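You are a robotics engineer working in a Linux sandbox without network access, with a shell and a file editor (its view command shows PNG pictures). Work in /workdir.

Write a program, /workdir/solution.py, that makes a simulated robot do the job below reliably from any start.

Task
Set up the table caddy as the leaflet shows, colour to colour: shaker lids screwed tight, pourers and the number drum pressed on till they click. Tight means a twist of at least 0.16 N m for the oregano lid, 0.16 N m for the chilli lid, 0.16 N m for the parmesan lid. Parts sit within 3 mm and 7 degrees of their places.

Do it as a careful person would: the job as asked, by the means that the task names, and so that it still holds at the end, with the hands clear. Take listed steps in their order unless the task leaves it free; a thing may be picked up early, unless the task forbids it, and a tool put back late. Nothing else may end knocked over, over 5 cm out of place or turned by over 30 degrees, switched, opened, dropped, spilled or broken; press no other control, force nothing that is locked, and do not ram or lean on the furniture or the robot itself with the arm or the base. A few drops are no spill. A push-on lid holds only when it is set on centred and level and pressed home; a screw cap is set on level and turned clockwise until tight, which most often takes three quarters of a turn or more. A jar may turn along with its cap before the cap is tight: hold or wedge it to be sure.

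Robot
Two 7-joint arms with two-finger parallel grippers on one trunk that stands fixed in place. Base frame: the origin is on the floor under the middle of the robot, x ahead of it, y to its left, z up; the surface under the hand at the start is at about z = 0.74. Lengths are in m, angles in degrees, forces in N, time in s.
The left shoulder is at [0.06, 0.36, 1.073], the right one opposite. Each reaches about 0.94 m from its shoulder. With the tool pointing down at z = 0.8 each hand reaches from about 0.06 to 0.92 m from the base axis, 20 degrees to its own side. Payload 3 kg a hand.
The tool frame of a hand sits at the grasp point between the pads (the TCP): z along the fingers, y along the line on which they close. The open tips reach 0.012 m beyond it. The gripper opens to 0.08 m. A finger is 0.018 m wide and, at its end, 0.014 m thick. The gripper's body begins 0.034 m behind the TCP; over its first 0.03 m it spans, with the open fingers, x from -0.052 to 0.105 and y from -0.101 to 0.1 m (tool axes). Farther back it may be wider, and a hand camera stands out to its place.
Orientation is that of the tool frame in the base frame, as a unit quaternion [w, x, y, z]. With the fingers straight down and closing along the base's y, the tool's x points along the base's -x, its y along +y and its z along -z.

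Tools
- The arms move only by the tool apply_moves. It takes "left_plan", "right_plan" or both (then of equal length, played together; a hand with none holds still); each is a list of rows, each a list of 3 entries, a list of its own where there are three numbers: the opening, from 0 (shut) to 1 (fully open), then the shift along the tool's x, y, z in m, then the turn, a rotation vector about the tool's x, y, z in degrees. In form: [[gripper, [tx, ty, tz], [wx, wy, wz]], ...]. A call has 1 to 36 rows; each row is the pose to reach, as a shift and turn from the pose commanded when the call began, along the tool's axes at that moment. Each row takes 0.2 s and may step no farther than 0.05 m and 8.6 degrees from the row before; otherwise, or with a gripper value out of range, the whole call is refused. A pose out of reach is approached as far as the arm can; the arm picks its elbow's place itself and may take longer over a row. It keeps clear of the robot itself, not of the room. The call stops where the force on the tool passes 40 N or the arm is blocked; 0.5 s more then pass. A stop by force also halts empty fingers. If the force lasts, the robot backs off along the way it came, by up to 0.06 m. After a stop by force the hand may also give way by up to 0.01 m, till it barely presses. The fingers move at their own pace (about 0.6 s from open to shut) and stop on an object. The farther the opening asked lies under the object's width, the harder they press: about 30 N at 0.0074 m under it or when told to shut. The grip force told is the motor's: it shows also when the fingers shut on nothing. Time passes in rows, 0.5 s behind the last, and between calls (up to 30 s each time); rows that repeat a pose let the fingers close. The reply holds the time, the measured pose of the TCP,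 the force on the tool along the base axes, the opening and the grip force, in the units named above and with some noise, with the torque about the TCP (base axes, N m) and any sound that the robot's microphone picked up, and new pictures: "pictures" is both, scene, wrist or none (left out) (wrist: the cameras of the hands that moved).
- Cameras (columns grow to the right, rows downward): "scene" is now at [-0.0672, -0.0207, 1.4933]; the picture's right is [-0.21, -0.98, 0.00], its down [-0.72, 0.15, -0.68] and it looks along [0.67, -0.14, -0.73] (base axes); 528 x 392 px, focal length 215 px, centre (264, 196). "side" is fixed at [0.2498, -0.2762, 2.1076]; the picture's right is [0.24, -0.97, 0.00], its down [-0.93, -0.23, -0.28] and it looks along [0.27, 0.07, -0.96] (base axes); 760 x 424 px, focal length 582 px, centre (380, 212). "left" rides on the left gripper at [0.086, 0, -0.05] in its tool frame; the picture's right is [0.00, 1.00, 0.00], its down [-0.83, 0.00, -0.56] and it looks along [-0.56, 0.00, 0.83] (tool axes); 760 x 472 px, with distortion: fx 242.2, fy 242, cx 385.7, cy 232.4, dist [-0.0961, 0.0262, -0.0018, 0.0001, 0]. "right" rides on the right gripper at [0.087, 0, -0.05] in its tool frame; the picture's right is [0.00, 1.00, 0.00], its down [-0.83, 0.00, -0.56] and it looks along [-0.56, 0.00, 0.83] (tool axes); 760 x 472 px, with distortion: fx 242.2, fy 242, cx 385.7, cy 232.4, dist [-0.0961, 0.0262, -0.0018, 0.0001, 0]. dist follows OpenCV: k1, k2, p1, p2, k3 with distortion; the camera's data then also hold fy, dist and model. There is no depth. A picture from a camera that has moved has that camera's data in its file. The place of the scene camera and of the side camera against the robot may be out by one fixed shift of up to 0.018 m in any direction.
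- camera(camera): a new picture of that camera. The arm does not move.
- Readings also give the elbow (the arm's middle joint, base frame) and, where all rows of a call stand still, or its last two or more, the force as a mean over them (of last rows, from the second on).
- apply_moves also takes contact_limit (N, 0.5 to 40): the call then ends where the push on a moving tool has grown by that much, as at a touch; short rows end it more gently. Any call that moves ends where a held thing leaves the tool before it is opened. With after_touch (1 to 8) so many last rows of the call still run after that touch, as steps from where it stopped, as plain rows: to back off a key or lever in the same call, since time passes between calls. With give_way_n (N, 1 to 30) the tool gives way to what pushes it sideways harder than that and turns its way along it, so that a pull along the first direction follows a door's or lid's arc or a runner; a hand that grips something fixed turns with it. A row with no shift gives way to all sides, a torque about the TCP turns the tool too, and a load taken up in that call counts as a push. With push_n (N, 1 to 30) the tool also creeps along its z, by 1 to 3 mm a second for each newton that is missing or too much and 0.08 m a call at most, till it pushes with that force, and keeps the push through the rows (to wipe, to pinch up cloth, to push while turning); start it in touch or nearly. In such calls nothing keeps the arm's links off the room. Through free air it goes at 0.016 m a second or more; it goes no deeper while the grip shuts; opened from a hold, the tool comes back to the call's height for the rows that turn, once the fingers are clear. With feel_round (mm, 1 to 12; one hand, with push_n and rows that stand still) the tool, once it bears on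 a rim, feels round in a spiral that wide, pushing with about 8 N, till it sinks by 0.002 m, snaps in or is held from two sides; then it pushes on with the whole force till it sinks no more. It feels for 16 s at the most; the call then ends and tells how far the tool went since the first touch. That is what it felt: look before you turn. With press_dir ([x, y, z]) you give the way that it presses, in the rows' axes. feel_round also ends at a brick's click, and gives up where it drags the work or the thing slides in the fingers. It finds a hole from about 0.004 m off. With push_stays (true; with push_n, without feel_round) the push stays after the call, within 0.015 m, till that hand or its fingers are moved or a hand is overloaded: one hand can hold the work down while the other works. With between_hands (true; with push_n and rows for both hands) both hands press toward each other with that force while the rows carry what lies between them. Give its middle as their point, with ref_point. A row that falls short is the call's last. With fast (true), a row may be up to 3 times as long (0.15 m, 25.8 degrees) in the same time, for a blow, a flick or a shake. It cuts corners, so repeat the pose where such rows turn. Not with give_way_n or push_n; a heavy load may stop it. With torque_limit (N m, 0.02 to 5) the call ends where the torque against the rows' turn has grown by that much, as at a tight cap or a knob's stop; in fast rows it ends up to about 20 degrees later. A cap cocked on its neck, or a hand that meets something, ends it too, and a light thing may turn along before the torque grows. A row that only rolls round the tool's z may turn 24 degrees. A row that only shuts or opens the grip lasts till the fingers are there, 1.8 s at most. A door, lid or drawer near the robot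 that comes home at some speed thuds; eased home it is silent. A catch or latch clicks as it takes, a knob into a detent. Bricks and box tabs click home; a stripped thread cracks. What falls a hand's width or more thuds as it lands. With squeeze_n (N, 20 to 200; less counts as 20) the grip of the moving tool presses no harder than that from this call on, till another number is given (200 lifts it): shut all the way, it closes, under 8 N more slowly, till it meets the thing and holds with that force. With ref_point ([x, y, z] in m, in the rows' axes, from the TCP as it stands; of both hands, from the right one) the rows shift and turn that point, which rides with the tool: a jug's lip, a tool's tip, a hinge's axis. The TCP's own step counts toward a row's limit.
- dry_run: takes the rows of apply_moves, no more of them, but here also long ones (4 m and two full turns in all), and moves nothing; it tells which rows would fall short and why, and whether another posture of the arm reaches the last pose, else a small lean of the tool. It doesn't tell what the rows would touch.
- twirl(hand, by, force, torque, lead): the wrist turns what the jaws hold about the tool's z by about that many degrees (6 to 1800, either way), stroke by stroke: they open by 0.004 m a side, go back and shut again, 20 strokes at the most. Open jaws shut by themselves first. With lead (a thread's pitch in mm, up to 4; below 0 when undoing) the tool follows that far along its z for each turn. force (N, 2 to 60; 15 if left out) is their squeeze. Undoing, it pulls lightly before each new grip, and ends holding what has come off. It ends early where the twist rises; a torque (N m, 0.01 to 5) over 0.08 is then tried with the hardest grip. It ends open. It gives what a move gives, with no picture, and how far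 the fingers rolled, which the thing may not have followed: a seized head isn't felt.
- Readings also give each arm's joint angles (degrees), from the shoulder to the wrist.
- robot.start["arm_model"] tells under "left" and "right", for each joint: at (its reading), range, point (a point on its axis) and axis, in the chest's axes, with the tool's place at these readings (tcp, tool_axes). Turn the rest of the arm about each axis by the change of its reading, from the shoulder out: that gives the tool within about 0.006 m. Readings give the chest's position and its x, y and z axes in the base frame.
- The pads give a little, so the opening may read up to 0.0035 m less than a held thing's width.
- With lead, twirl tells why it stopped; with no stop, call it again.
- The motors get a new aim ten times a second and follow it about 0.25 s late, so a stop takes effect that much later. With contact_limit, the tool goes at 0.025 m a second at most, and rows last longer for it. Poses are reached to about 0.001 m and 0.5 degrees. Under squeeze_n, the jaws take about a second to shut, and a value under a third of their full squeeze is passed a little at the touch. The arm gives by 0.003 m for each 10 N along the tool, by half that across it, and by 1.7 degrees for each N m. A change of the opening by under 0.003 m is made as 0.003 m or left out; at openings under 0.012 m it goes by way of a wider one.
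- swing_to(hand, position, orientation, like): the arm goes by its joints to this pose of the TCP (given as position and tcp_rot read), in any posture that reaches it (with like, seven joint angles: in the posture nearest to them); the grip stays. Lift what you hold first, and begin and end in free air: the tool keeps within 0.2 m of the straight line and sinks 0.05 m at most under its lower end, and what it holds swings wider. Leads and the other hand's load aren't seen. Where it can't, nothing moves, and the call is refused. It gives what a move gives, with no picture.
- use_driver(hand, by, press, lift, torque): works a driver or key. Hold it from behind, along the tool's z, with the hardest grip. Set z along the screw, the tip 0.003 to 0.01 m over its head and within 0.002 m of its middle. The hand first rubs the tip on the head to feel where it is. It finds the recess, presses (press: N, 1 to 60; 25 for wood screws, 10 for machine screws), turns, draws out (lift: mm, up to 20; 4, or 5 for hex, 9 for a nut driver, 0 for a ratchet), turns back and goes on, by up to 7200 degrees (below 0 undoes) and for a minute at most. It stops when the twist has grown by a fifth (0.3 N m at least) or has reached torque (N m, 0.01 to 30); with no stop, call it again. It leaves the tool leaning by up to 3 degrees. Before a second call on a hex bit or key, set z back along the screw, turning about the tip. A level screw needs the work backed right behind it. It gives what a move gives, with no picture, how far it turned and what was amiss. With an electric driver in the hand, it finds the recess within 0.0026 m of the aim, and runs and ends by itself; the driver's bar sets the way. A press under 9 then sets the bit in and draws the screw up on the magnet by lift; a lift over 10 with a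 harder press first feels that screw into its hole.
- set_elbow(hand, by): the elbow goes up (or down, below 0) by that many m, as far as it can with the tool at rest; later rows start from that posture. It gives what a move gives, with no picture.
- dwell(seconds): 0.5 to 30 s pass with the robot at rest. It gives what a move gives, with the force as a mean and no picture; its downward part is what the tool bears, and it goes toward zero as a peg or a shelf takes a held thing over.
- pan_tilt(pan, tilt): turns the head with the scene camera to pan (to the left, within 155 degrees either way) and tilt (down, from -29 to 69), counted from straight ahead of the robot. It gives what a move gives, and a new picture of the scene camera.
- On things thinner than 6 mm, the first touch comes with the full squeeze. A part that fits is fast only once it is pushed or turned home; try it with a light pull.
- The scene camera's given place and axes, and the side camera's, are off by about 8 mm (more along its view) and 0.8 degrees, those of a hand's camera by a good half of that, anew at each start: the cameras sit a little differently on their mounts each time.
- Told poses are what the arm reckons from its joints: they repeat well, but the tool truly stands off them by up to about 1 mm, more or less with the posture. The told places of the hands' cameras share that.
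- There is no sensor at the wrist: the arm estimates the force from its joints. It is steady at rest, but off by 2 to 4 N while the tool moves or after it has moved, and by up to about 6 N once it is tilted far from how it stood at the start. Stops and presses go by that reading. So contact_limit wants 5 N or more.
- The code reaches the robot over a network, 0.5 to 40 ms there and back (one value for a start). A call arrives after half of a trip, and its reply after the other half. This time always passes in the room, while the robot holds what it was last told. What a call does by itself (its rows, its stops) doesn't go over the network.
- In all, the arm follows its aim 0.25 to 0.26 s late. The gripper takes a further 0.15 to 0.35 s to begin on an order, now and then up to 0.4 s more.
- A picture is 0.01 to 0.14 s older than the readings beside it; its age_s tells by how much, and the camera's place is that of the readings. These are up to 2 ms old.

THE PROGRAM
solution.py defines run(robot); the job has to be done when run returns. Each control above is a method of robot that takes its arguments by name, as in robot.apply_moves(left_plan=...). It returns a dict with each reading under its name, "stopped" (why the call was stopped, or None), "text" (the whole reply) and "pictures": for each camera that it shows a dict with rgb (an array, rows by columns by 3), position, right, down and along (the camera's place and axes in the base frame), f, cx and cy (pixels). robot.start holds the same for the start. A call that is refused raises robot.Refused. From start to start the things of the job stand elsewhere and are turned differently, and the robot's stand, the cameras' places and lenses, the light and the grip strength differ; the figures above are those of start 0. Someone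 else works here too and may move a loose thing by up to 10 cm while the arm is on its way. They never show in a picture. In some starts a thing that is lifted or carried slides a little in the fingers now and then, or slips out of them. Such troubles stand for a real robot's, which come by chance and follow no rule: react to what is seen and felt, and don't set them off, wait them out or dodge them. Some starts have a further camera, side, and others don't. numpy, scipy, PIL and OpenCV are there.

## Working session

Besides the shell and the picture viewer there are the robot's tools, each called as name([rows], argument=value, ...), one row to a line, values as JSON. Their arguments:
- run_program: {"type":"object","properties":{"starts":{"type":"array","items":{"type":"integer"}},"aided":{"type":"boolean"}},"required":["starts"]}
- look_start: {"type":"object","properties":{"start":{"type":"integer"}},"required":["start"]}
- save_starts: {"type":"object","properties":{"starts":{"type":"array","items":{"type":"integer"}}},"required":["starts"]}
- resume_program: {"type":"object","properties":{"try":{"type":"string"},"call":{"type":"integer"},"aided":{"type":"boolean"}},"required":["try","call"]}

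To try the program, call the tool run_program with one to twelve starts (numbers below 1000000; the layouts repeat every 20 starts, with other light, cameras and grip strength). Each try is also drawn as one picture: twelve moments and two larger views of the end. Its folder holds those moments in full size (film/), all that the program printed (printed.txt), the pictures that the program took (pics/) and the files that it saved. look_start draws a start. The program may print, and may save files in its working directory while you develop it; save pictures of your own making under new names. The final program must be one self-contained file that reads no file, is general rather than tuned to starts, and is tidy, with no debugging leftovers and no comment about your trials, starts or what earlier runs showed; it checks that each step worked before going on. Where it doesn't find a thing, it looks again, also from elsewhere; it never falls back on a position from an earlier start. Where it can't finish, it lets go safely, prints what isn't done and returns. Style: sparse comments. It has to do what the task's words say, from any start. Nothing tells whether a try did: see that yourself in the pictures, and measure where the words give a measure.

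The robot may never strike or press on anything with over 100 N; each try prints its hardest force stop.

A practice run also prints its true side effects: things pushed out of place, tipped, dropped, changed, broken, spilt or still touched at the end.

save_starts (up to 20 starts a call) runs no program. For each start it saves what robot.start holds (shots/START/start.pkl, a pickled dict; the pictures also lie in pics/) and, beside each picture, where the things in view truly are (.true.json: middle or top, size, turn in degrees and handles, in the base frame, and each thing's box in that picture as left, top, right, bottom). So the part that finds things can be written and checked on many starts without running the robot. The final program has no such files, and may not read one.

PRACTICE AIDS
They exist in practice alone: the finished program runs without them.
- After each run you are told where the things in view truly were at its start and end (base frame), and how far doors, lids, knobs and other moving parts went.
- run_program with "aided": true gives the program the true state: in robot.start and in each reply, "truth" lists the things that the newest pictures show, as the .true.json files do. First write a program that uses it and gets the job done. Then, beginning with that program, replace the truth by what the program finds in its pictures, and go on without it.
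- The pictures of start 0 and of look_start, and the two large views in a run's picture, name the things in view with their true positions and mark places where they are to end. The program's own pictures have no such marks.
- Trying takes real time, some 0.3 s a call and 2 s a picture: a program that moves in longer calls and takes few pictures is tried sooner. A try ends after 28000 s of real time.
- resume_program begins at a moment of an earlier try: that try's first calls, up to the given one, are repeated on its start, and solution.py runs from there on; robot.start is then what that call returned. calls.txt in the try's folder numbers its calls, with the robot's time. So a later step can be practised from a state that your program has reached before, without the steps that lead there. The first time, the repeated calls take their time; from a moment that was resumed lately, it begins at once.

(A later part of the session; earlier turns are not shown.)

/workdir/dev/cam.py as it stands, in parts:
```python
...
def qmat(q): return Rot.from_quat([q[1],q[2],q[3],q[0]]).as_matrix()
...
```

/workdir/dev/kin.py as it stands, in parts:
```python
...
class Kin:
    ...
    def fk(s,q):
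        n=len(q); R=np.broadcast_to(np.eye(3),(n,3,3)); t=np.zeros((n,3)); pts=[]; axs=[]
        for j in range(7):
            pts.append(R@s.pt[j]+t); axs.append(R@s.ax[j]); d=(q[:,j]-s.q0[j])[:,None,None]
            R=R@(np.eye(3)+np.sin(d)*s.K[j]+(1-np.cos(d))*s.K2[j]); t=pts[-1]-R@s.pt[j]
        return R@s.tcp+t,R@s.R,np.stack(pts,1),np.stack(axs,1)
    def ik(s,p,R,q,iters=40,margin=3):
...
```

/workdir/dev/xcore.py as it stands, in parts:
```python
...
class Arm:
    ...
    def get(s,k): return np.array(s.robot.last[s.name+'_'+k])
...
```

View /workdir/v/a.png

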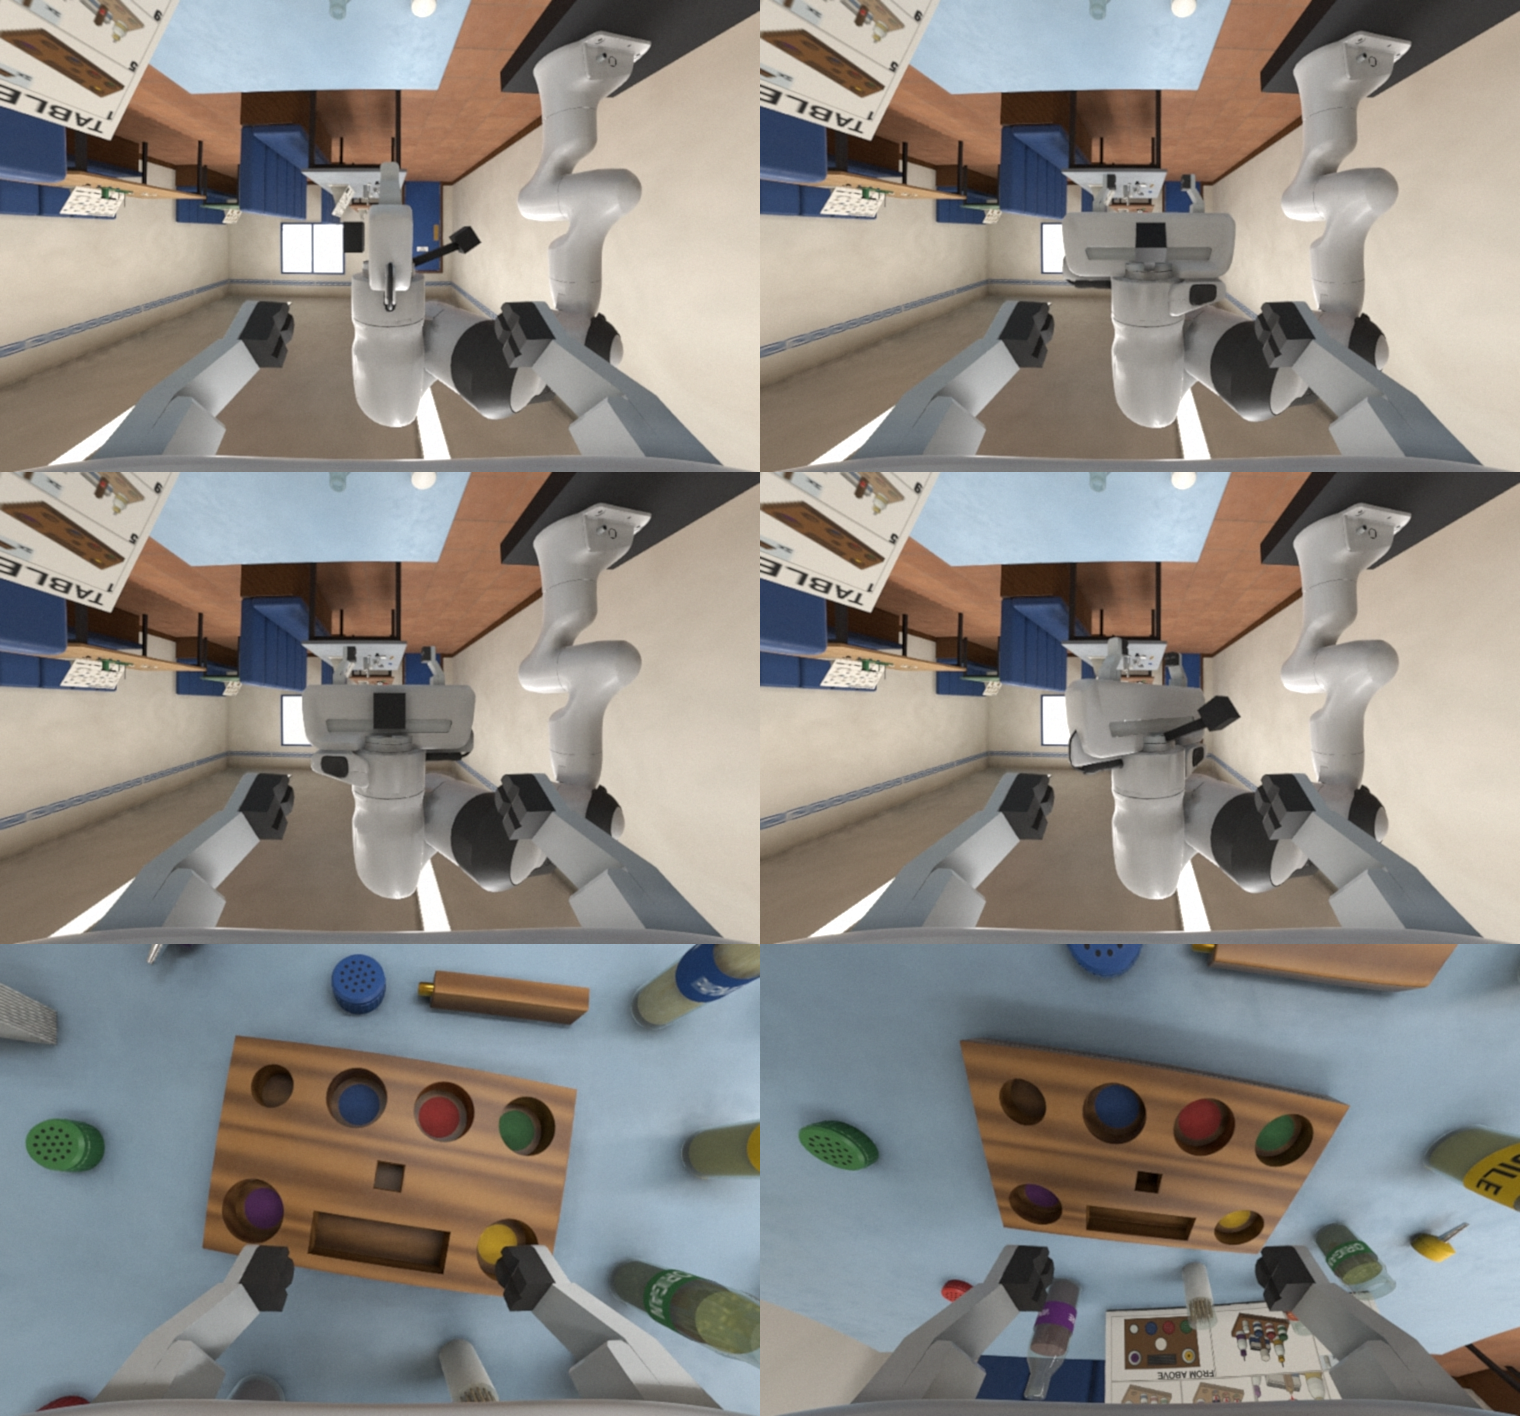

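View /workdir/v/b.png

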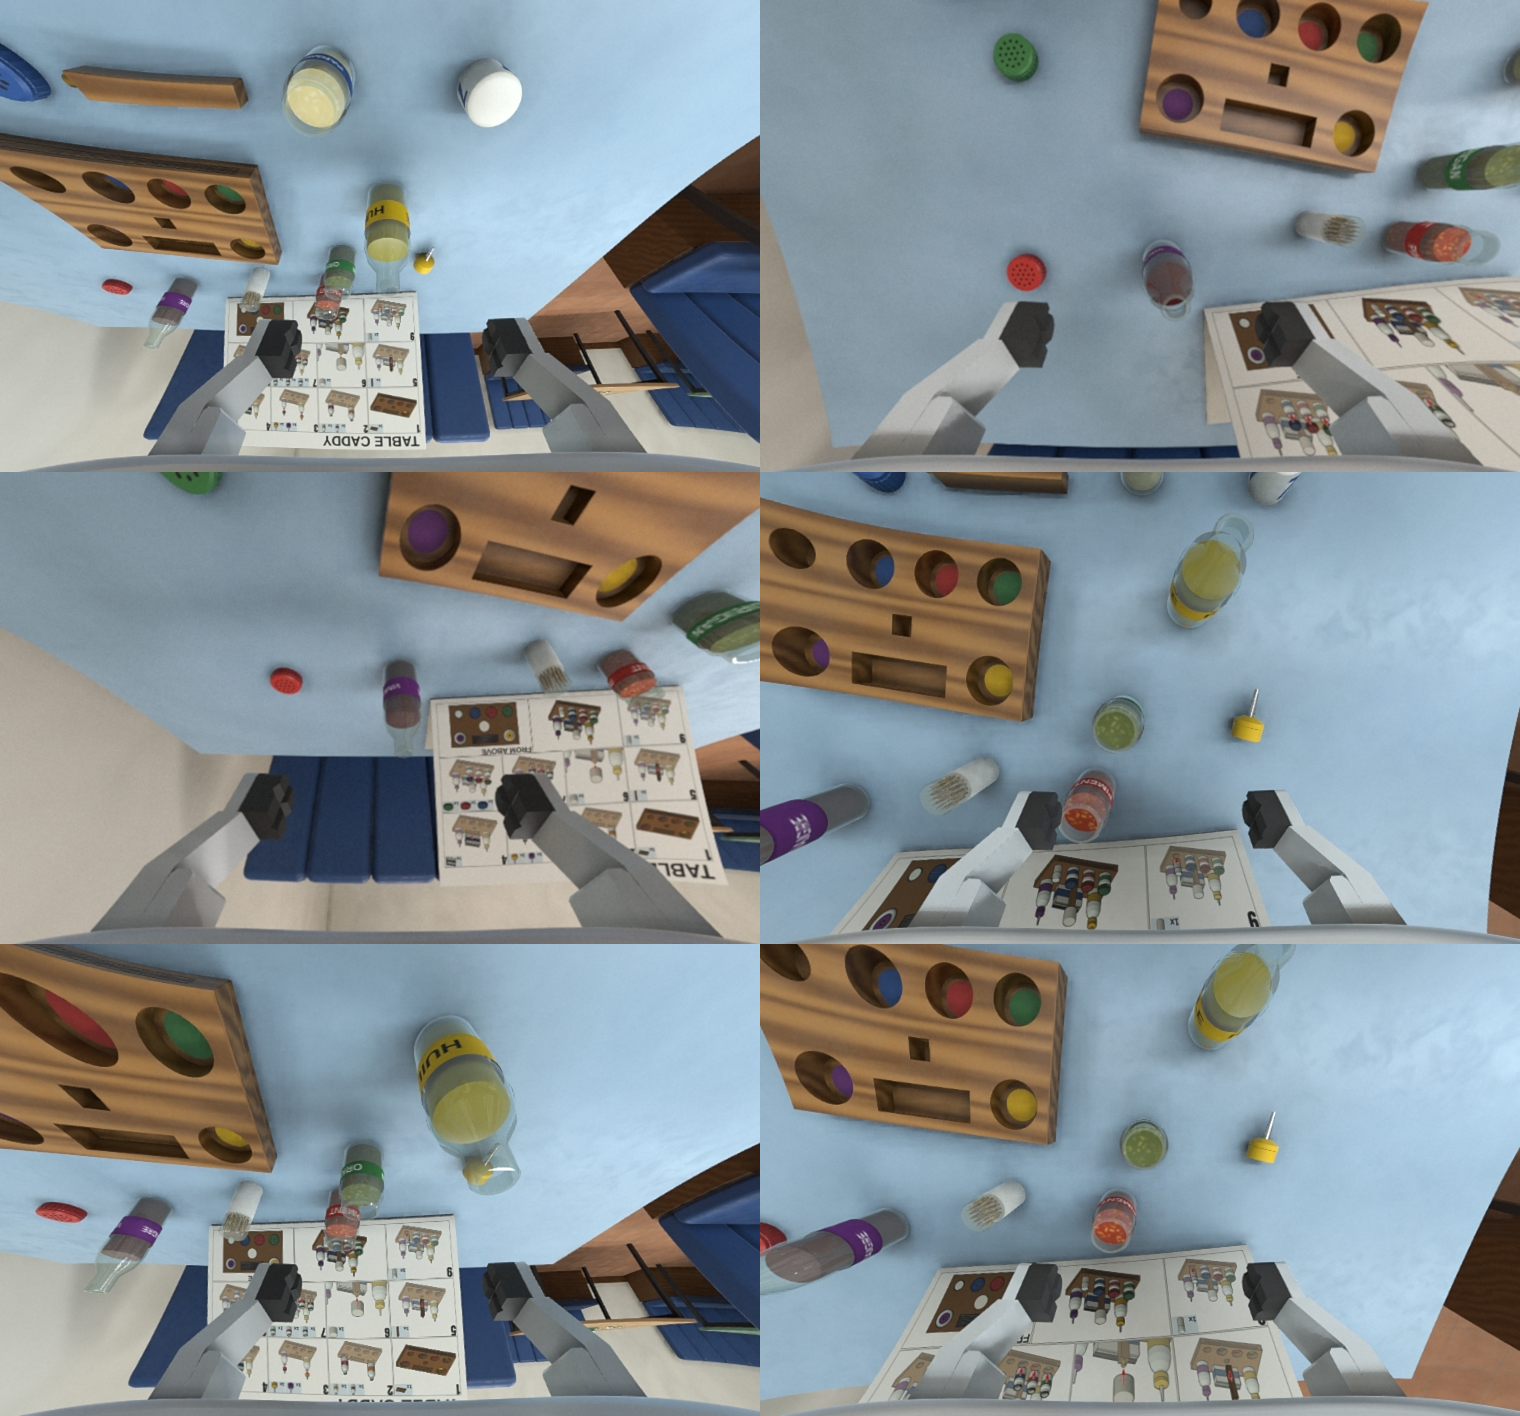

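View /workdir/v/c.png

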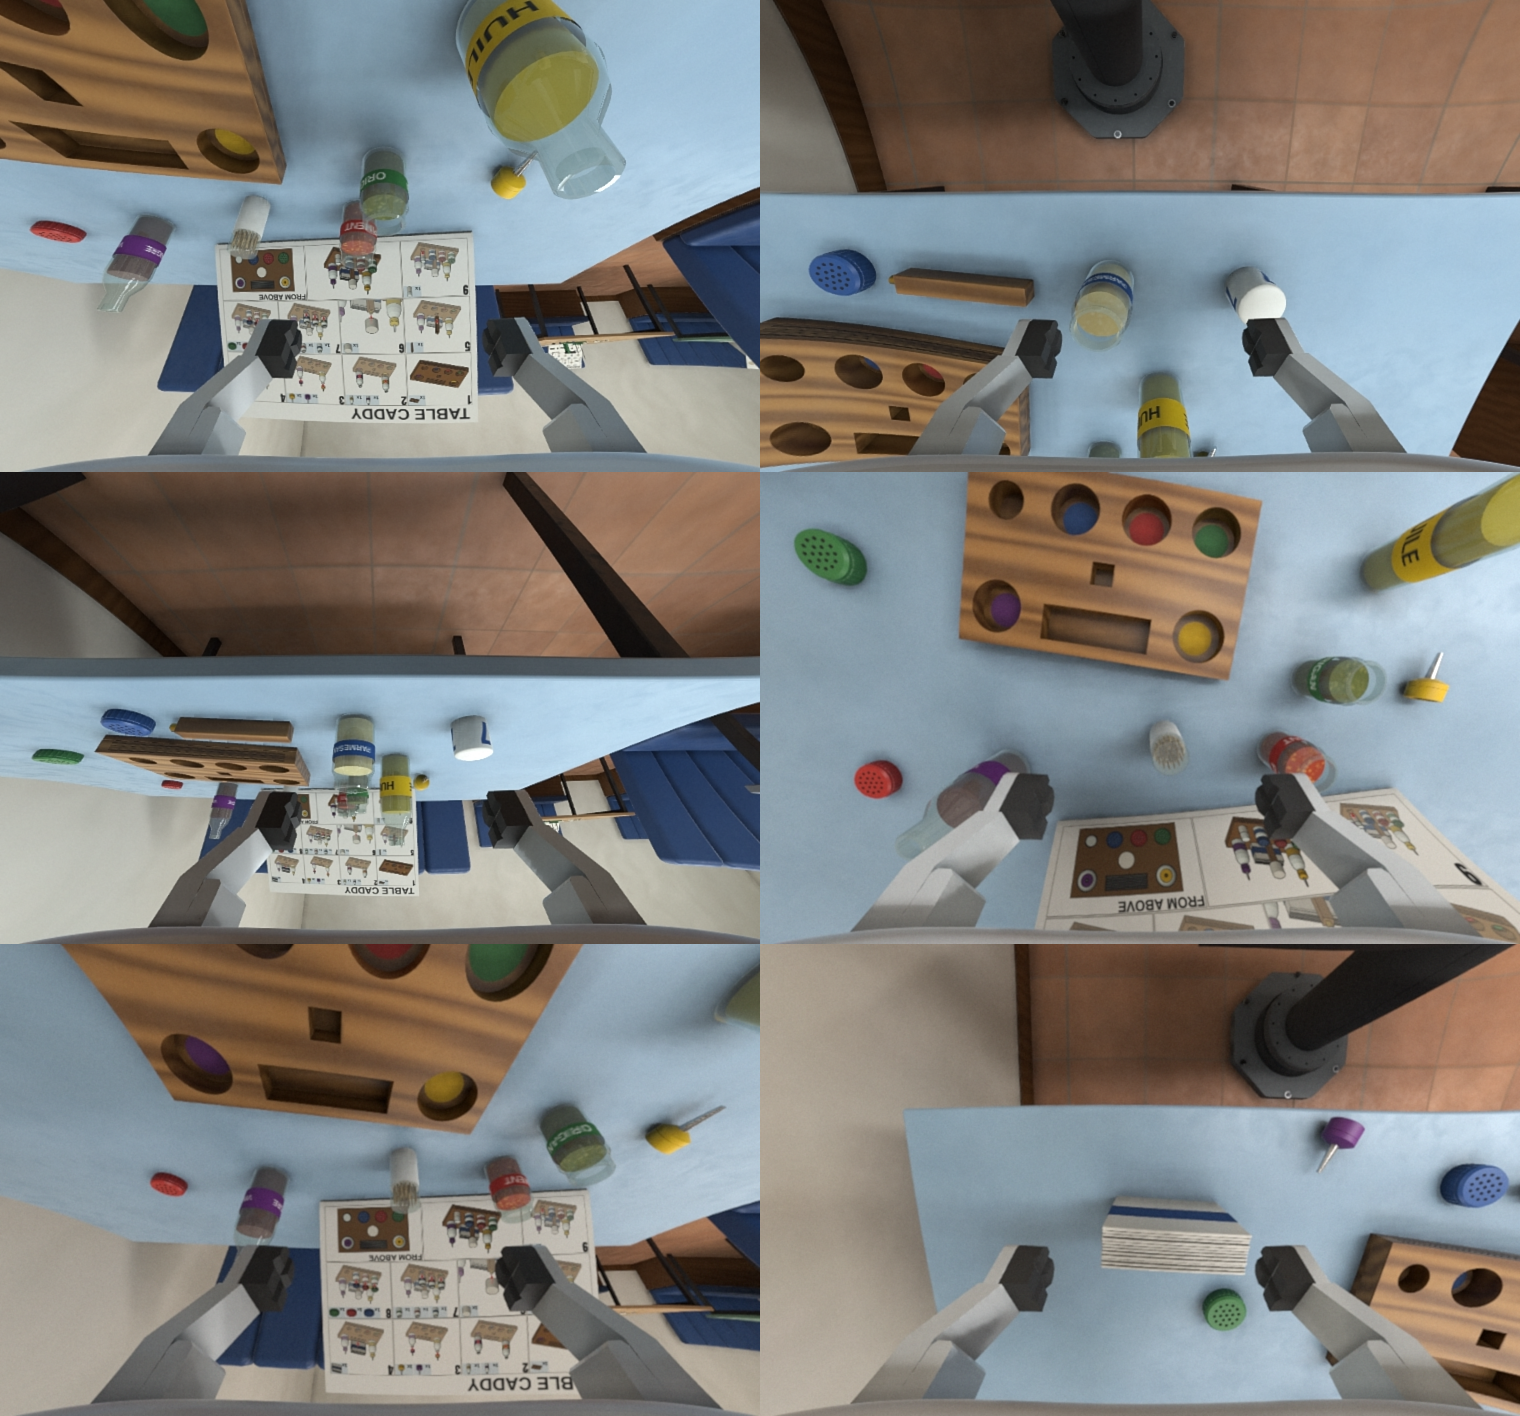

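```bash
cd /workdir; python3 - <<'E'
import pickle,numpy as np
np.set_printoptions(precision=0,suppress=True,linewidth=200)
L=pickle.load(open('runs/005_start17/log.pkl','rb'))
t0=0
for n,kw,r,dt in L:
    h=kw.get('hand') or ('left' if 'left_plan' in kw else 'right')
    rows=len(kw.get(h+'_plan',[]))
    print(n[:5],h[0],rows,[k for k in kw if k not in('hand','position','orientation','like',h+'_plan')],'dt %.1f real %.1f'%(r['time_s']-t0,dt),np.array(r[h+'_joint angles']),r[h+'_position']); t0=r['time_s']
print(r['truth'][:3]); print(r['text'][:1500]); print(r.keys())
st=pickle.load(open('shots/0/start.pkl','rb')); 
np.set_printoptions(precision=4)
for h in('left','right'):
    for k,v in st['arm_model'][h].items(): print(h,k,np.array(v).tolist())
E
cat runs/005_start17/calls.txt | head -5
```

```text
swing l 0 [] dt 1.8 real 2.3 [ -8. -38.  -2. 150.  -1.  68.  -9.] [0.3995, 0.4203, 1.1005]
swing r 0 [] dt 1.6 real 2.4 [27. 25.  9. 95. -2. 76.  6.] [0.5605, -0.0075, 0.9892]
apply r 4 ['pictures'] dt 1.4 real 3.0 [29. 30.  7. 99. -2. 66.  6.] [0.5602, -0.0071, 0.9094]
apply r 11 ['pictures'] dt 2.7 real 4.4 [ 22.  24.  14. 109. -19.  53. -53.] [0.5715, -0.0282, 0.9173]
apply r 20 ['pictures'] dt 4.5 real 6.5 [ 41.  21.  -0. 114.   0.  45.  80.] [0.5221, 0.0336, 0.919]
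apply r 11 ['pictures'] dt 2.8 real 4.8 [ 33.   0.   4. 149.  -6.  16.  12.] [0.4544, -0.0691, 0.9244]
swing r 0 [] dt 2.1 real 2.9 [ -8. -38.  -2. 150.  -1.  68.  -9.] [0.3998, -0.4203, 1.0997]
swing l 0 [] dt 2.5 real 3.7 [29. 25.  8. 94. -2. 76.  7.] [0.5606, -0.0014, 0.989]
apply l 4 ['pictures'] dt 1.4 real 2.8 [29. 31.  8. 97. -3. 67.  7.] [0.5612, -0.0006, 0.9095]
apply l 11 ['pictures'] dt 2.7 real 3.9 [ 22.  25.  15. 108. -19.  54. -52.] [0.5714, 0.0207, 0.9171]
apply l 20 ['pictures'] dt 4.6 real 7.6 [ 41.  22.   0. 113.  -0.  45.  81.] [0.522, -0.0417, 0.9189]
apply l 11 ['pictures'] dt 2.7 real 4.4 [ 32.   1.   5. 148.  -7.  16.  13.] [0.4547, 0.0607, 0.9244]
apply l 7 [] dt 2.2 real 2.2 [ 21.  19.  -9. 112.   4.  49.  10.] [0.6581, 0.2263, 0.95]
apply l 5 ['pictures'] dt 1.6 real 3.1 [ 20.  28.  -8. 114.   6.  39.   8.] [0.6581, 0.2262, 0.86]
apply l 4 [] dt 1.3 real 1.9 [ 19.  35.  -7. 113.   7.  33.   8.] [0.6583, 0.2263, 0.7997]
apply l 2 [] dt 0.9 real 1.1 [ 20.  35.  -7. 112.   7.  34.   8.] [0.6577, 0.2254, 0.8]
apply l 4 [] dt 2.0 real 2.9 [ 20.  35.  -7. 112.   7.  34.   8.] [0.6577, 0.2254, 0.8]
apply l 9 ['pictures'] dt 2.3 real 6.0 [ 21.  21.  -9. 112.   4.  47.  10.] [0.6577, 0.2261, 0.9301]
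apply l 5 [] dt 1.5 real 3.6 [ 33.   8.  -2. 131.   0.  41.  30.] [0.5166, 0.0942, 0.9299]
apply l 6 [] dt 1.8 real 2.8 [ 32.  21.  -2. 131.   1.  28.  30.] [0.517, 0.094, 0.8318]
apply l 2 [] dt 0.9 real 2.2 [ 32.  21.  -2. 131.   1.  28.  30.] [0.517, 0.094, 0.8319]
apply l 1 ['pictures'] dt 0.7 real 3.2 [ 32.  21.  -2. 131.   1.  28.  30.] [0.517, 0.094, 0.8319]
apply l 8 [] dt 2.2 real 4.5 [ 32.  22.  -2. 131.   1.  27.  30.] [0.5168, 0.0942, 0.8228]
apply l 14 ['contact_limit'] dt 2.7 real 5.6 [ 32.  24.  -2. 131.   1.  26.  30.] [0.5175, 0.0938, 0.808]
apply l 3 ['push_n', 'feel_round'] dt 16.9 real 41.3 [ 32.  24.  -1. 131.   1.  25.  31.] [0.5148, 0.0918, 0.8077]
apply l 4 [] dt 2.6 real 4.4 [ 32.  24.  -1. 131.   1.  25.  30.] [0.5148, 0.0919, 0.8078]
apply l 3 ['pictures'] dt 1.1 real 2.9 [ 32.  17.  -1. 132.   1.  31.  30.] [0.5122, 0.0928, 0.8547]
apply l 3 [] dt 1.1 real 1.5 [ 32.   5.  -1. 131.   0.  44.  30.] [0.5125, 0.0928, 0.9535]
swing l 0 [] dt 2.0 real 2.8 [ -8. -38.  -2. 150.  -1.  68.  -9.] [0.4, 0.4202, 1.1]
swing r 0 [] dt 2.2 real 3.7 [ -2.  12.  10. 131.  44.  13. -64.] [0.6579, -0.2957, 0.9503]
apply r 6 ['pictures'] dt 1.7 real 3.6 [-20.  38.  33. 122.  67.  -7. -96.] [0.6575, -0.2959, 0.8001]
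apply r 4 [] dt 1.3 real 1.8 [ -27.   49.   41.  119.   63.  -15. -100.] [0.6579, -0.2963, 0.7573]
apply r 2 [] dt 1.0 real 1.7 [ -27.   49.   41.  118.   63.  -15. -100.] [0.6578, -0.2957, 0.7564]
apply r 4 [] dt 2.1 real 3.9 [ -27.   49.   41.  118.   63.  -15. -100.] [0.6578, -0.2956, 0.7563]
apply r 12 ['pictures'] dt 2.9 real 7.7 [ -1.  12.   9. 131.  44.  13. -63.] [0.6577, -0.2963, 0.9503]
apply r 11 [] dt 2.7 real 7.4 [ 73.  20. -28. 126.  -2.   8.  20.] [0.5173, 0.0917, 0.9503]
apply r 7 [] dt 2.0 real 3.4 [ 65.  33. -19. 125.   2.  -4.  19.] [0.5172, 0.0922, 0.8454]
apply r 2 [] dt 0.9 real 2.1 [ 65.  33. -19. 125.   2.  -4.  19.] [0.517, 0.0921, 0.8442]
apply r 1 ['pictures'] dt 0.7 real 3.3 [ 65.  33. -19. 125.   2.  -4.  19.] [0.517, 0.0921, 0.8443]
apply r 5 [] dt 1.6 real 2.7 [ 65.  33. -19. 125.   2.  -5.  20.] [0.517, 0.0922, 0.8424]
apply r 5 [] dt 1.5 real 2.5 [ 65.  34. -19. 124.   2.  -5.  20.] [0.517, 0.0925, 0.841]
apply r 5 [] dt 1.5 real 2.1 [ 65.  34. -19. 124.   2.  -5.  20.] [0.5171, 0.0926, 0.8383]
apply r 5 [] dt 1.6 real 2.3 [ 65.  34. -19. 124.   2.  -5.  20.] [0.5169, 0.0921, 0.8366]
apply r 5 [] dt 1.5 real 2.9 [ 64.  34. -19. 124.   2.  -6.  20.] [0.517, 0.0922, 0.8339]
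apply r 5 [] dt 1.5 real 2.6 [ 64.  35. -19. 124.   2.  -6.  20.] [0.5171, 0.0925, 0.8337]
apply r 5 [] dt 1.5 real 3.1 [ 65.  35. -19. 124.   2.  -6.  20.] [0.5171, 0.0926, 0.8336]
[{'name': 'table caddy', 'centre': [0.565, -0.005, 0.753], 'size': [0.27, 0.168, 0.026], 'yaw': -89.0, 'tilt': 0, 'foot_top_z': [0.74, 0.766]}, {'name': 'oil cruet', 'centre': [0.374, 0.181, 0.805], 'size': [0.048, 0.048, 0.13], 'yaw': 171.0, 'tilt': 0, 'foot_top_z': [0.74, 0.87]}, {'name': 'vinegar cruet', 'centre': [0.506, -0.287, 0.805], 'size': [0.048, 0.048, 0.13], 'yaw': 72.0, 'tilt': 0, 'foot_top_z': [0.74, 0.87]}]
time_s: 102.8
left_position: [0.3999, 0.4201, 1.1001]
left_tcp_rot: [-0.001, 0.0, 1.0, -0.001]
left_contact_force: [0.7, -1.9, -0.5]
left_mean force: [0.59, -1.89, -0.52]
left_moment: [0.09, 0.05, -0.02]
left_gripper_width: 0.0602
left_grip_force: 0.0
left_joint angles: [-7.8, -38.0, -2.0, 149.7, -1.2, 68.4, -8.9]
left_elbow: [-0.0691, 0.345, 1.3729]
right_position: [0.5171, 0.0926, 0.8336]
right_tcp_rot: [0.251, -0.25, 0.933, 0.066]
right_contact_force: [1.6, 0.5, 6.0]
right_mean force: [1.63, 0.28, 5.85]
right_moment: [0.09, 0.05, -0.13]
right_gripper_width: 0.0442
right_grip_force: 23.4
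right_joint angles: [64.7, 34.7, -18.8, 124.1, 2.1, -5.6, 19.6]
right_elbow: [0.1879, -0.151, 1.288]
right joints allow a turn about the tool's z of: [160.0, -290.0]
chest position: [-0.0002, -0.0, 1.0731]
chest axes: [[1.0, 0.0, 0.0001], [0.0, 1.0, 0.0], [-0.0001, 0.0, 1.0]]
head pan, tilt: [-0.6, 51.1]
dict_keys(['stopped', 'text', 'time_s', 'left_position', 'left_tcp_rot', 'left_contact_force', 'left_mean force', 'left_moment', 'left_gripper_width', 'left_grip_force', 'left_joint angles', 'left_elbow', 'right_position', 'right_tcp_rot', 'right_contact_force', 'right_mean force', 'right_moment', 'right_gripper_width', 'right_grip_force', 'right_joint angles', 'right_elbow', "right joints allow a turn about the tool's z of", 'chest position', 'chest axes', 'head pan, tilt', 'truth', 'pictures'])
left at [27.36, -7.58, 6.09, 127.43, 0.93, 60.11, 32.95]
left range [[-164.0, 164.0], [-99.0, 99.0], [-164.0, 164.0], [6.0, 174.0], [-164.0, 164.0], [-33.0, 179.0], [-209.0, 119.0]]
left point [[0.06, 0.36, 0.0], [0.06, 0.36, 0.0], [0.023, 0.3792, 0.3132], [0.0912, 0.334, 0.3241], [0.4044, 0.1296, 0.2042], [0.4044, 0.1296, 0.2042], [0.4783, 0.0817, 0.0973]]
left axis [[0.0, 0.0, -1.0], [0.4595, 0.8882, 0.0], [0.1172, -0.0606, -0.9913], [0.5503, 0.8348, 0.014], [-0.7277, 0.4713, 0.4983], [0.5436, 0.8394, -0.0001], [-0.0001, 0.0002, 1.0]]
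left slides [False, False, False, False, False, False, False]
left tcp [0.4783, 0.0817, -0.0027]
left tool_axes [[-1.0, -0.0004, -0.0001], [-0.0004, 1.0, -0.0002], [0.0001, -0.0002, -1.0]]
right at [0.19, -14.5, 3.73, 132.02, 1.07, 62.46, 3.32]
right range [[-164.0, 164.0], [-99.0, 99.0], [-164.0, 164.0], [6.0, 174.0], [-164.0, 164.0], [-33.0, 179.0], [-209.0, 119.0]]
right point [[0.06, -0.36, 0.0], [0.06, -0.36, 0.0], [-0.0191, -0.3603, 0.3059], [0.0606, -0.3546, 0.3265], [0.4385, -0.3313, 0.2221], [0.4385, -0.3313, 0.2221], [0.5263, -0.3262, 0.1151]]
right axis [[0.0, 0.0, 1.0], [-0.0032, 1.0, 0.0], [-0.2504, -0.0008, 0.9681], [-0.0661, 0.9977, -0.0163], [0.8851, 0.0511, -0.4625], [-0.0575, 0.9983, 0.0003], [-0.0001, 0.0003, -1.0]]
right slides [False, False, False, False, False, False, False]
right tcp [0.5263, -0.3262, 0.0151]
right tool_axes [[-1.0, 0.0003, 0.0001], [0.0003, 1.0, 0.0003], [-0.0001, 0.0003, -1.0]]
1 1.8 s swing_to
2 3.4 s swing_to
3 4.8 s apply_moves
4 7.5 s apply_moves
5 12.0 s apply_moves
```

```bash
cd /workdir; python3 - <<'E'
import pickle,numpy as np,sys,time
sys.path.insert(0,'dev')
from kin import *
from cam import qmat
np.set_printoptions(precision=1,suppress=True,linewidth=200)
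L=pickle.load(open('runs/005_start17/log.pkl','rb'))
st=pickle.load(open('shots/17/start.pkl','rb'))
K={h:Kin(st,h) for h in('left','right')}
prev=st
for n,kw,r,dt in L[:37]:
    h=kw.get('hand') or ('left' if 'left_plan' in kw else 'right')
    q1=np.radians(r[h+'_joint angles'])
    a,A,_,_=K[h].fk(q1[None]); err=(a[0]-r[h+'_position'])*1000
    if n=='apply_moves':
        q=np.radians([prev[h+'_joint angles']]); p=np.array(prev[h+'_position']); R=qmat(prev[h+'_tcp_rot'])
        for g,d,w in kw[h+'_plan']:
            q,e=K[h].ik(p+R@d,(R@Rot.from_rotvec(w,degrees=True).as_matrix())[None],q,iters=5)
        print(h[0],np.degrees(q[0]-q1),'moved',np.degrees(q1)-prev[h+'_joint angles'],err)
    else: print('swing',np.array(kw['like'])-np.degrees(q1),err)
    prev=r
E
```

```text
swing [-0.4  0.2  0.3 -0.1  0.3  0.2 -0.2] [ 0.6 -0.1  0.3]
swing [ 1.9 -0.2 -2.2  0.1  0.8 -0.2 -0.5] [-0.4 -0.  -0. ]
r [-1.5  0.1  1.7 -0.1 -0.9  0.1  0.5] moved [ 1.8  5.4 -2.1  3.9  0.1 -9.5 -0.1] [-0.8  0.6 -0.5]
r [ 0.3 -0.2 -0.3  0.3  0.3 -0.4  0.1] moved [ -7.   -6.    7.3  10.6 -16.5 -13.2 -59.4] [-0.2  0.   0.2]
r [ 0.6  0.1 -0.7 -0.1  0.2  0.  -0.3] moved [ 19.   -3.2 -14.7   4.9  18.9  -8.2 133.3] [-0.3  0.  -0.2]
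r [ 0.4  0.  -0.4 -0.   0.4  0.1 -0.2] moved [ -8.3 -20.6   4.   34.5  -6.7 -28.8 -68.3] [-0.1  0.5  0.4]
swing [-0.5  0.3  0.6 -0.3  0.1  0.3 -0. ] [-0.1 -0.1  0.3]
swing [ 0.7 -0.1 -0.9 -0.   0.4  0.1 -0.4] [-0.3 -0.2 -0.4]
l [ 0.1 -0.  -0.1  0.   0.  -0.2  0. ] moved [ 0.1  5.5 -0.3  3.7 -0.8 -9.   0.2] [-0.9 -0.2 -0.6]
l [ 0.4  0.1 -0.4 -0.2  0.1  0.2 -0. ] moved [ -7.2  -6.2   7.5  11.1 -16.5 -13.5 -59.4] [0.1 0.2 0.3]
l [ 0.5  0.1 -0.5 -0.1  0.3  0.1 -0.4] moved [ 19.4  -3.2 -15.2   4.7  19.1  -8.3 133.3] [0.  0.  0.2]
l [ 0.4  0.1 -0.4  0.1 -0.1 -0.2  0.3] moved [ -8.8 -20.6   4.6  34.7  -6.6 -28.9 -68.3] [ 0.1 -0.1  0.5]
l [-2.2 -0.1  2.5 -0.2 -1.4  0.1  1.2] moved [-10.7  18.1 -14.1 -35.7  10.9  32.7  -3.3] [-0.4  0.4 -0.1]
l [ 0.3  0.1 -0.3 -0.1  0.4  0.1 -0.2] moved [ -1.1   8.9   1.5   1.5   1.9 -10.4  -1.3] [-0.2 -0.2 -0.1]
l [ 0.2 -0.  -0.1 -0.   0.2 -0.  -0.2] moved [-1.   7.1  1.2 -1.   1.2 -6.1 -0.8] [-0.2  0.7 -0.1]
l [-0.4 -0.1  0.3  0.2  0.3 -0.6 -0.6] moved [ 0.6  0.1 -0.4 -0.4 -0.4  0.9  1. ] [-0.3 -0.3  0. ]
l [ 0.1  0.  -0.1 -0.1 -0.   0.   0.2] moved [-0.1  0.   0.1  0.   0.1  0.  -0.1] [-0.3 -0.5 -0. ]
l [ 0.4  0.2 -0.4 -0.2  0.2  0.1 -0. ] moved [  1.1 -14.2  -1.7   0.1  -3.1  13.9   1.9] [ 0.1 -0.2  0.4]
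l [ 0.7  0.1 -0.8 -0.2  0.3  0.2 -0.1] moved [ 11.9 -12.5   6.2  18.4  -3.6  -6.1  19.9] [-0.6 -0.4 -0.1]
l [ 0.4 -0.1 -0.3  0.   0.1  0.  -0.2] moved [ -0.7  12.3   0.7   0.6   0.9 -12.8  -0.5] [-0.5  0.5 -0.3]
l [-0.  -0.   0.   0.1 -0.  -0.1 -0.1] moved [ 0.   0.   0.  -0.1  0.   0.  -0. ] [0.3 0.  0.2]
l [ 0.1  0.  -0.  -0.  -0.1  0.1  0. ] moved [ 0.  0.  0.  0.  0.  0. -0.] [0.3 0.  0.2]
l [ 0.1  0.2 -0.1 -0.1 -0.1 -0.   0.1] moved [-0.1  1.2  0.1 -0.1  0.1 -1.1 -0.2] [0.3 0.  0.4]
l [-0.   1.   0.1 -0.1  0.1 -0.9 -0.1] moved [-0.1  2.2  0.1 -0.4  0.1 -1.7  0. ] [-0.4  0.7 -0.2]
l [-0.1  0.2 -0.3 -0.7  0.2  1.2 -1. ] moved [ 0.2 -0.2  0.2  0.6 -0.3 -1.1  1.1] [-0.1 -0.3  0.2]
l [ 0.1  0.  -0.   0.  -0.  -0.   0.1] moved [-0.1  0.   0.   0.   0.   0.  -0.1] [0.4 0.4 0.1]
l [ 0.4 -0.2 -0.5 -0.3 -0.3  0.2  0.7] moved [-0.2 -6.8  0.2  1.1 -0.1  6.  -0.5] [ 0.1  0.  -0. ]
l [ 0.3 -0.  -0.4 -0.1  0.2  0.2 -0.2] moved [ -0.2 -11.7   0.2  -1.8  -0.7  13.5   0.5] [-0.3 -0.6  0.3]
swing [-0.4  0.   0.4  0.   0.  -0.  -0. ] [-0.  -0.4  0.1]
swing [-0.6  0.1  0.6  0.1 -0.8 -0.4  0.8] [-0.1  0.6  0.5]
r [ 1.4 -0.3 -1.2 -0.7  2.9  0.7 -2.4] moved [-18.4  26.1  22.9  -9.   22.6 -19.6 -32.3] [0.2 0.  0.6]
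r [-0.2  0.2  0.4 -0.3  1.2 -0.1 -1.4] moved [-7.  11.1  7.6 -3.2 -3.8 -8.  -4.2] [ 0.1 -0.2  0. ]
r [-0.5  0.1  0.4  0.  -0.1  0.  -0.1] moved [ 0.6  0.  -0.4 -0.1  0.1 -0.3  0.1] [-0.1 -0.2 -0.1]
r [-0.  -0.  -0.   0.   0.1  0.1 -0.1] moved [ 0.   0.   0.   0.  -0.1  0.   0. ] [ 0.1 -0.3  0.1]
r [ 1.8  0.2 -1.8 -0.3  0.8  0.2 -0.6] moved [ 26.  -37.3 -31.3  12.5 -19.4  27.7  37. ] [-0.5  0.6  0.2]
r [-1.2 -0.5  1.1  0.4 -1.6 -0.2  0.8] moved [ 73.7   7.7 -37.4  -4.5 -45.4  -5.2  83.5] [-0.7  0.3 -0.9]
r [ 0.3  0.1 -0.3  0.   0.4  0.  -0.2] moved [ -8.   13.3   8.9  -1.8   3.6 -11.9  -1. ] [-0.4  0.2  0.2]
```

```bash
cd /workdir; python3 - <<'E'
import json,glob,numpy as np
for s in range(20):
    T={}
    for f in glob.glob(f'shots/{s}/pics/*.true.json'):
        for t in json.load(open(f))['things']: T[t['name']]=t
    print(s,' '.join(f"{''.join(w[:2] for w in n.split())}({t['centre'][0]:.2f},{t['centre'][1]:.2f}"+(f",{t['yaw']:.0f})" if n.split()[-1] in('caddy','post','pourer','bundle') or 'leaf' in n else ')') for n,t in sorted(T.items())))
print(sorted(T))
E
python3 - <<'E'
import pickle,numpy as np,cv2
L=pickle.load(open('/workdir/runs/004_start0/log.pkl','rb'))
ims=[r['pictures']['right']['rgb'] for t,h,r in L[:2]]
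im=np.hstack([cv2.resize(i[130:400,260:530],None,fx=3,fy=3,interpolation=cv2.INTER_CUBIC) for i in ims])
cv2.imwrite('/workdir/v/a.png',im[...,::-1])
E
```

```text
0 chli(0.81,-0.47) chsh(0.77,0.01) nabu(0.46,-0.53,-94) nudr(0.44,0.19) nupo(0.44,-0.09,86) oicr(0.57,0.11) oipo(0.68,0.17,168) orli(0.56,-0.47) orsh(0.69,0.04) pali(0.43,-0.21) pash(0.43,0.06) taca(0.58,-0.18,-99) todi(0.75,-0.12) vicr(0.79,-0.30) vipo(0.39,-0.37,-28)
1 chli(0.67,-0.49) chsh(0.55,0.16) nabu(0.74,-0.32,-87) nudr(0.47,0.30) nupo(0.53,-0.09,78) oicr(0.76,0.25) oipo(0.73,0.35,144) orli(0.44,-0.12) orsh(0.65,0.23) pali(0.48,-0.22) pash(0.43,0.03) taca(0.69,-0.02,-94) todi(0.72,-0.41) vicr(0.59,-0.23) vipo(0.64,-0.33,-83)
2 chli(0.53,-0.38) chsh(0.56,0.25) nabu(0.63,-0.38,-91) nudr(0.44,0.36) nupo(0.43,0.02,95) oicr(0.79,0.07) oipo(0.71,0.30,130) orli(0.67,-0.28) orsh(0.48,0.23) pali(0.42,-0.13) pash(0.37,-0.04) taca(0.60,-0.04,111) todi(0.60,-0.25) vicr(0.46,-0.31) vipo(0.72,-0.37,3)
3 chli(0.66,-0.20) chsh(0.56,0.34) nabu(0.86,-0.45,151) nudr(0.66,0.19) nupo(0.49,-0.07,85) oicr(0.84,0.26) oipo(0.55,0.20,142) orli(0.52,-0.43) orsh(0.91,0.17) pali(0.75,-0.23) pash(0.55,0.13) taca(0.69,0.00,-87) todi(0.56,-0.05) vicr(0.84,-0.05) vipo(0.71,-0.32,123)
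4 chli(0.46,-0.28) chsh(0.39,0.14) le(0.85,-0.07,-82) nabu(0.53,-0.50,-22) nudr(0.30,0.21) nupo(0.36,-0.07,106) oicr(0.58,0.24) oipo(0.50,0.19,59) orli(0.37,-0.22) orsh(0.41,0.06) pali(0.37,-0.35) pash(0.40,0.21) taca(0.59,-0.01,93) todi(0.70,-0.33) vicr(0.46,-0.40) vipo(0.57,-0.35,-41)
5 chli(0.83,-0.45) chsh(0.69,0.12) nabu(0.56,-0.37,123) nudr(0.41,-0.02) nupo(0.47,-0.07,99) oicr(0.41,0.09) oipo(0.61,0.10,50) orli(0.73,-0.38) orsh(0.61,0.20) pali(0.73,-0.30) pash(0.48,0.24) taca(0.60,-0.10,-90) todi(0.45,-0.21) vicr(0.74,-0.12) vipo(0.46,-0.40,157)
6 chli(0.40,-0.46) chsh(0.48,0.23) le(0.88,0.02,-95) nabu(0.70,-0.39,104) nudr(0.41,-0.22) nupo(0.41,-0.07,87) oicr(0.67,0.25) oipo(0.64,0.08,122) orli(0.38,-0.33) orsh(0.49,0.10) pali(0.34,-0.19) pash(0.40,0.16) taca(0.58,-0.11,-96) todi(0.63,-0.34) vicr(0.52,-0.44) vipo(0.46,-0.35,-76)
7 chli(0.41,0.02) chsh(0.58,0.23) nabu(0.78,-0.28,-49) nudr(0.48,0.25) nupo(0.54,-0.03,107) oicr(0.67,0.19) oipo(0.64,0.36,89) orli(0.58,-0.40) orsh(0.78,0.35) pali(0.68,-0.26) pash(0.57,0.14) taca(0.67,-0.04,-90) todi(0.53,-0.20) vicr(0.82,-0.14) vipo(0.48,-0.26,103)
8 chli(0.34,-0.13) chsh(0.67,0.27) le(0.88,-0.05,-83) nabu(0.49,-0.31,-166) nudr(0.59,0.26) nupo(0.40,-0.00,83) oicr(0.57,0.18) oipo(0.45,0.14,-147) orli(0.33,-0.34) orsh(0.33,0.26) pali(0.69,-0.14) pash(0.41,-0.22) taca(0.55,-0.05,-90) todi(0.60,-0.40) vicr(0.69,0.02) vipo(0.53,-0.23,172)
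9 chli(0.73,-0.23) chsh(0.68,0.44) nabu(0.68,-0.14,-87) nudr(0.45,0.34) nupo(0.47,0.10,74) oicr(0.73,0.21) oipo(0.48,0.24,-114) orli(0.46,-0.14) orsh(0.47,-0.05) pali(0.66,-0.23) pash(0.56,0.29) taca(0.67,0.04,-178) todi(0.74,-0.15) vicr(0.82,-0.14) vipo(0.50,-0.22,119)
10 chli(0.37,-0.20) chsh(0.58,0.29) nabu(0.62,-0.21,82) nudr(0.50,0.34) nupo(0.50,0.15,74) oicr(0.80,0.42) oipo(0.67,0.40,-96) orli(0.48,-0.24) orsh(0.46,-0.09) pali(0.41,0.18) pash(0.74,0.24) taca(0.66,0.04,-107) todi(0.73,-0.33) vicr(0.75,-0.20) vipo(0.56,-0.32,-46)
11 chli(0.76,-0.16) chsh(0.46,0.30) nabu(0.58,-0.21,71) nudr(0.56,0.30) nupo(0.51,0.10,71) oicr(0.86,0.11) oipo(0.67,0.26,79) orli(0.86,-0.06) orsh(0.65,0.39) pali(0.51,-0.02) pash(0.78,0.40) taca(0.70,0.05,85) todi(0.57,-0.11) vicr(0.71,-0.28) vipo(0.53,-0.34,124)
12 chli(0.35,-0.25) chsh(0.69,0.19) nabu(0.50,-0.17,77) nudr(0.66,0.30) nupo(0.38,0.13,69) oicr(0.75,0.28) oipo(0.55,0.39,176) orli(0.66,-0.33) orsh(0.54,0.25) pali(0.60,-0.17) pash(0.71,0.05) taca(0.55,0.05,-90) todi(0.41,-0.15) vicr(0.71,-0.07) vipo(0.71,-0.15,-135)
13 chli(0.62,-0.26) chsh(0.55,0.37) le(0.90,-0.04,-91) nabu(0.47,-0.25,-30) nudr(0.35,0.14) nupo(0.41,0.07,91) oicr(0.58,0.21) oipo(0.67,0.17,-128) orli(0.48,-0.44) orsh(0.40,0.33) pali(0.38,-0.17) pash(0.48,0.20) taca(0.59,-0.02,-163) todi(0.40,-0.06) vicr(0.35,-0.31) vipo(0.73,-0.22,145)
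14 chli(0.49,-0.50) chsh(0.77,0.09) nabu(0.61,-0.53,-27) nudr(0.45,0.12) nupo(0.42,-0.20,78) oicr(0.76,-0.08) oipo(0.48,0.21,-102) orli(0.59,-0.35) orsh(0.47,0.03) pali(0.69,-0.35) pash(0.66,0.03) taca(0.56,-0.15,-91) todi(0.69,-0.21) vicr(0.41,-0.35) vipo(0.76,-0.36,-129)
15 chli(0.42,-0.18) chsh(0.65,0.27) nabu(0.71,-0.47,32) nudr(0.39,-0.01) nupo(0.44,-0.01,91) oicr(0.75,0.01) oipo(0.54,0.12,1) orli(0.56,-0.30) orsh(0.80,0.13) pali(0.52,-0.39) pash(0.76,0.23) taca(0.59,-0.06,-78) todi(0.40,-0.07) vicr(0.45,-0.26) vipo(0.77,-0.16,145)
16 chli(0.61,-0.46) chsh(0.72,0.24) nabu(0.61,-0.33,-91) nudr(0.63,0.35) nupo(0.56,-0.01,59) oicr(0.77,0.17) oipo(0.79,0.27,78) orli(0.54,-0.14) orsh(0.61,0.21) pali(0.52,0.21) pash(0.61,0.13) taca(0.72,-0.05,87) todi(0.78,-0.33) vicr(0.86,-0.23) vipo(0.73,-0.26,-50)
17 chli(0.36,-0.24) chsh(0.49,0.28) nabu(0.72,-0.16,81) nudr(0.62,0.34) nupo(0.40,0.05,88) oicr(0.37,0.18) oipo(0.71,0.10,-36) orli(0.66,-0.30) orsh(0.66,0.23) pali(0.38,-0.10) pash(0.35,0.25) taca(0.57,-0.00,-89) todi(0.46,-0.18) vicr(0.51,-0.29) vipo(0.48,-0.38,133)
18 chli(0.78,-0.22) chsh(0.55,0.15) nabu(0.51,-0.36,160) nudr(0.80,0.07) nupo(0.42,-0.04,115) oicr(0.76,-0.13) oipo(0.54,0.29,142) orli(0.44,-0.26) orsh(0.61,0.22) pali(0.41,-0.17) pash(0.70,0.20) taca(0.59,-0.10,85) todi(0.47,-0.44) vicr(0.77,-0.04) vipo(0.59,-0.46,-69)
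19 chli(0.36,-0.28) chsh(0.58,0.16) le(0.84,-0.03,-92) nabu(0.46,-0.42,93) nudr(0.28,0.17) nupo(0.34,0.03,77) oicr(0.51,0.25) oipo(0.45,0.34,-115) orli(0.43,-0.18) orsh(0.62,0.27) pali(0.28,-0.28) pash(0.43,0.18) taca(0.54,-0.02,9) todi(0.57,-0.23) vicr(0.48,-0.27) vipo(0.72,-0.28,178)
['chilli lid', 'chilli shaker', 'leaflet', 'napkin bundle', 'number drum', 'number post', 'oil cruet', 'oil pourer', 'oregano lid', 'oregano shaker', 'parmesan lid', 'parmesan shaker', 'table caddy', 'toothpick dispenser', 'vinegar cruet', 'vinegar pourer']
```

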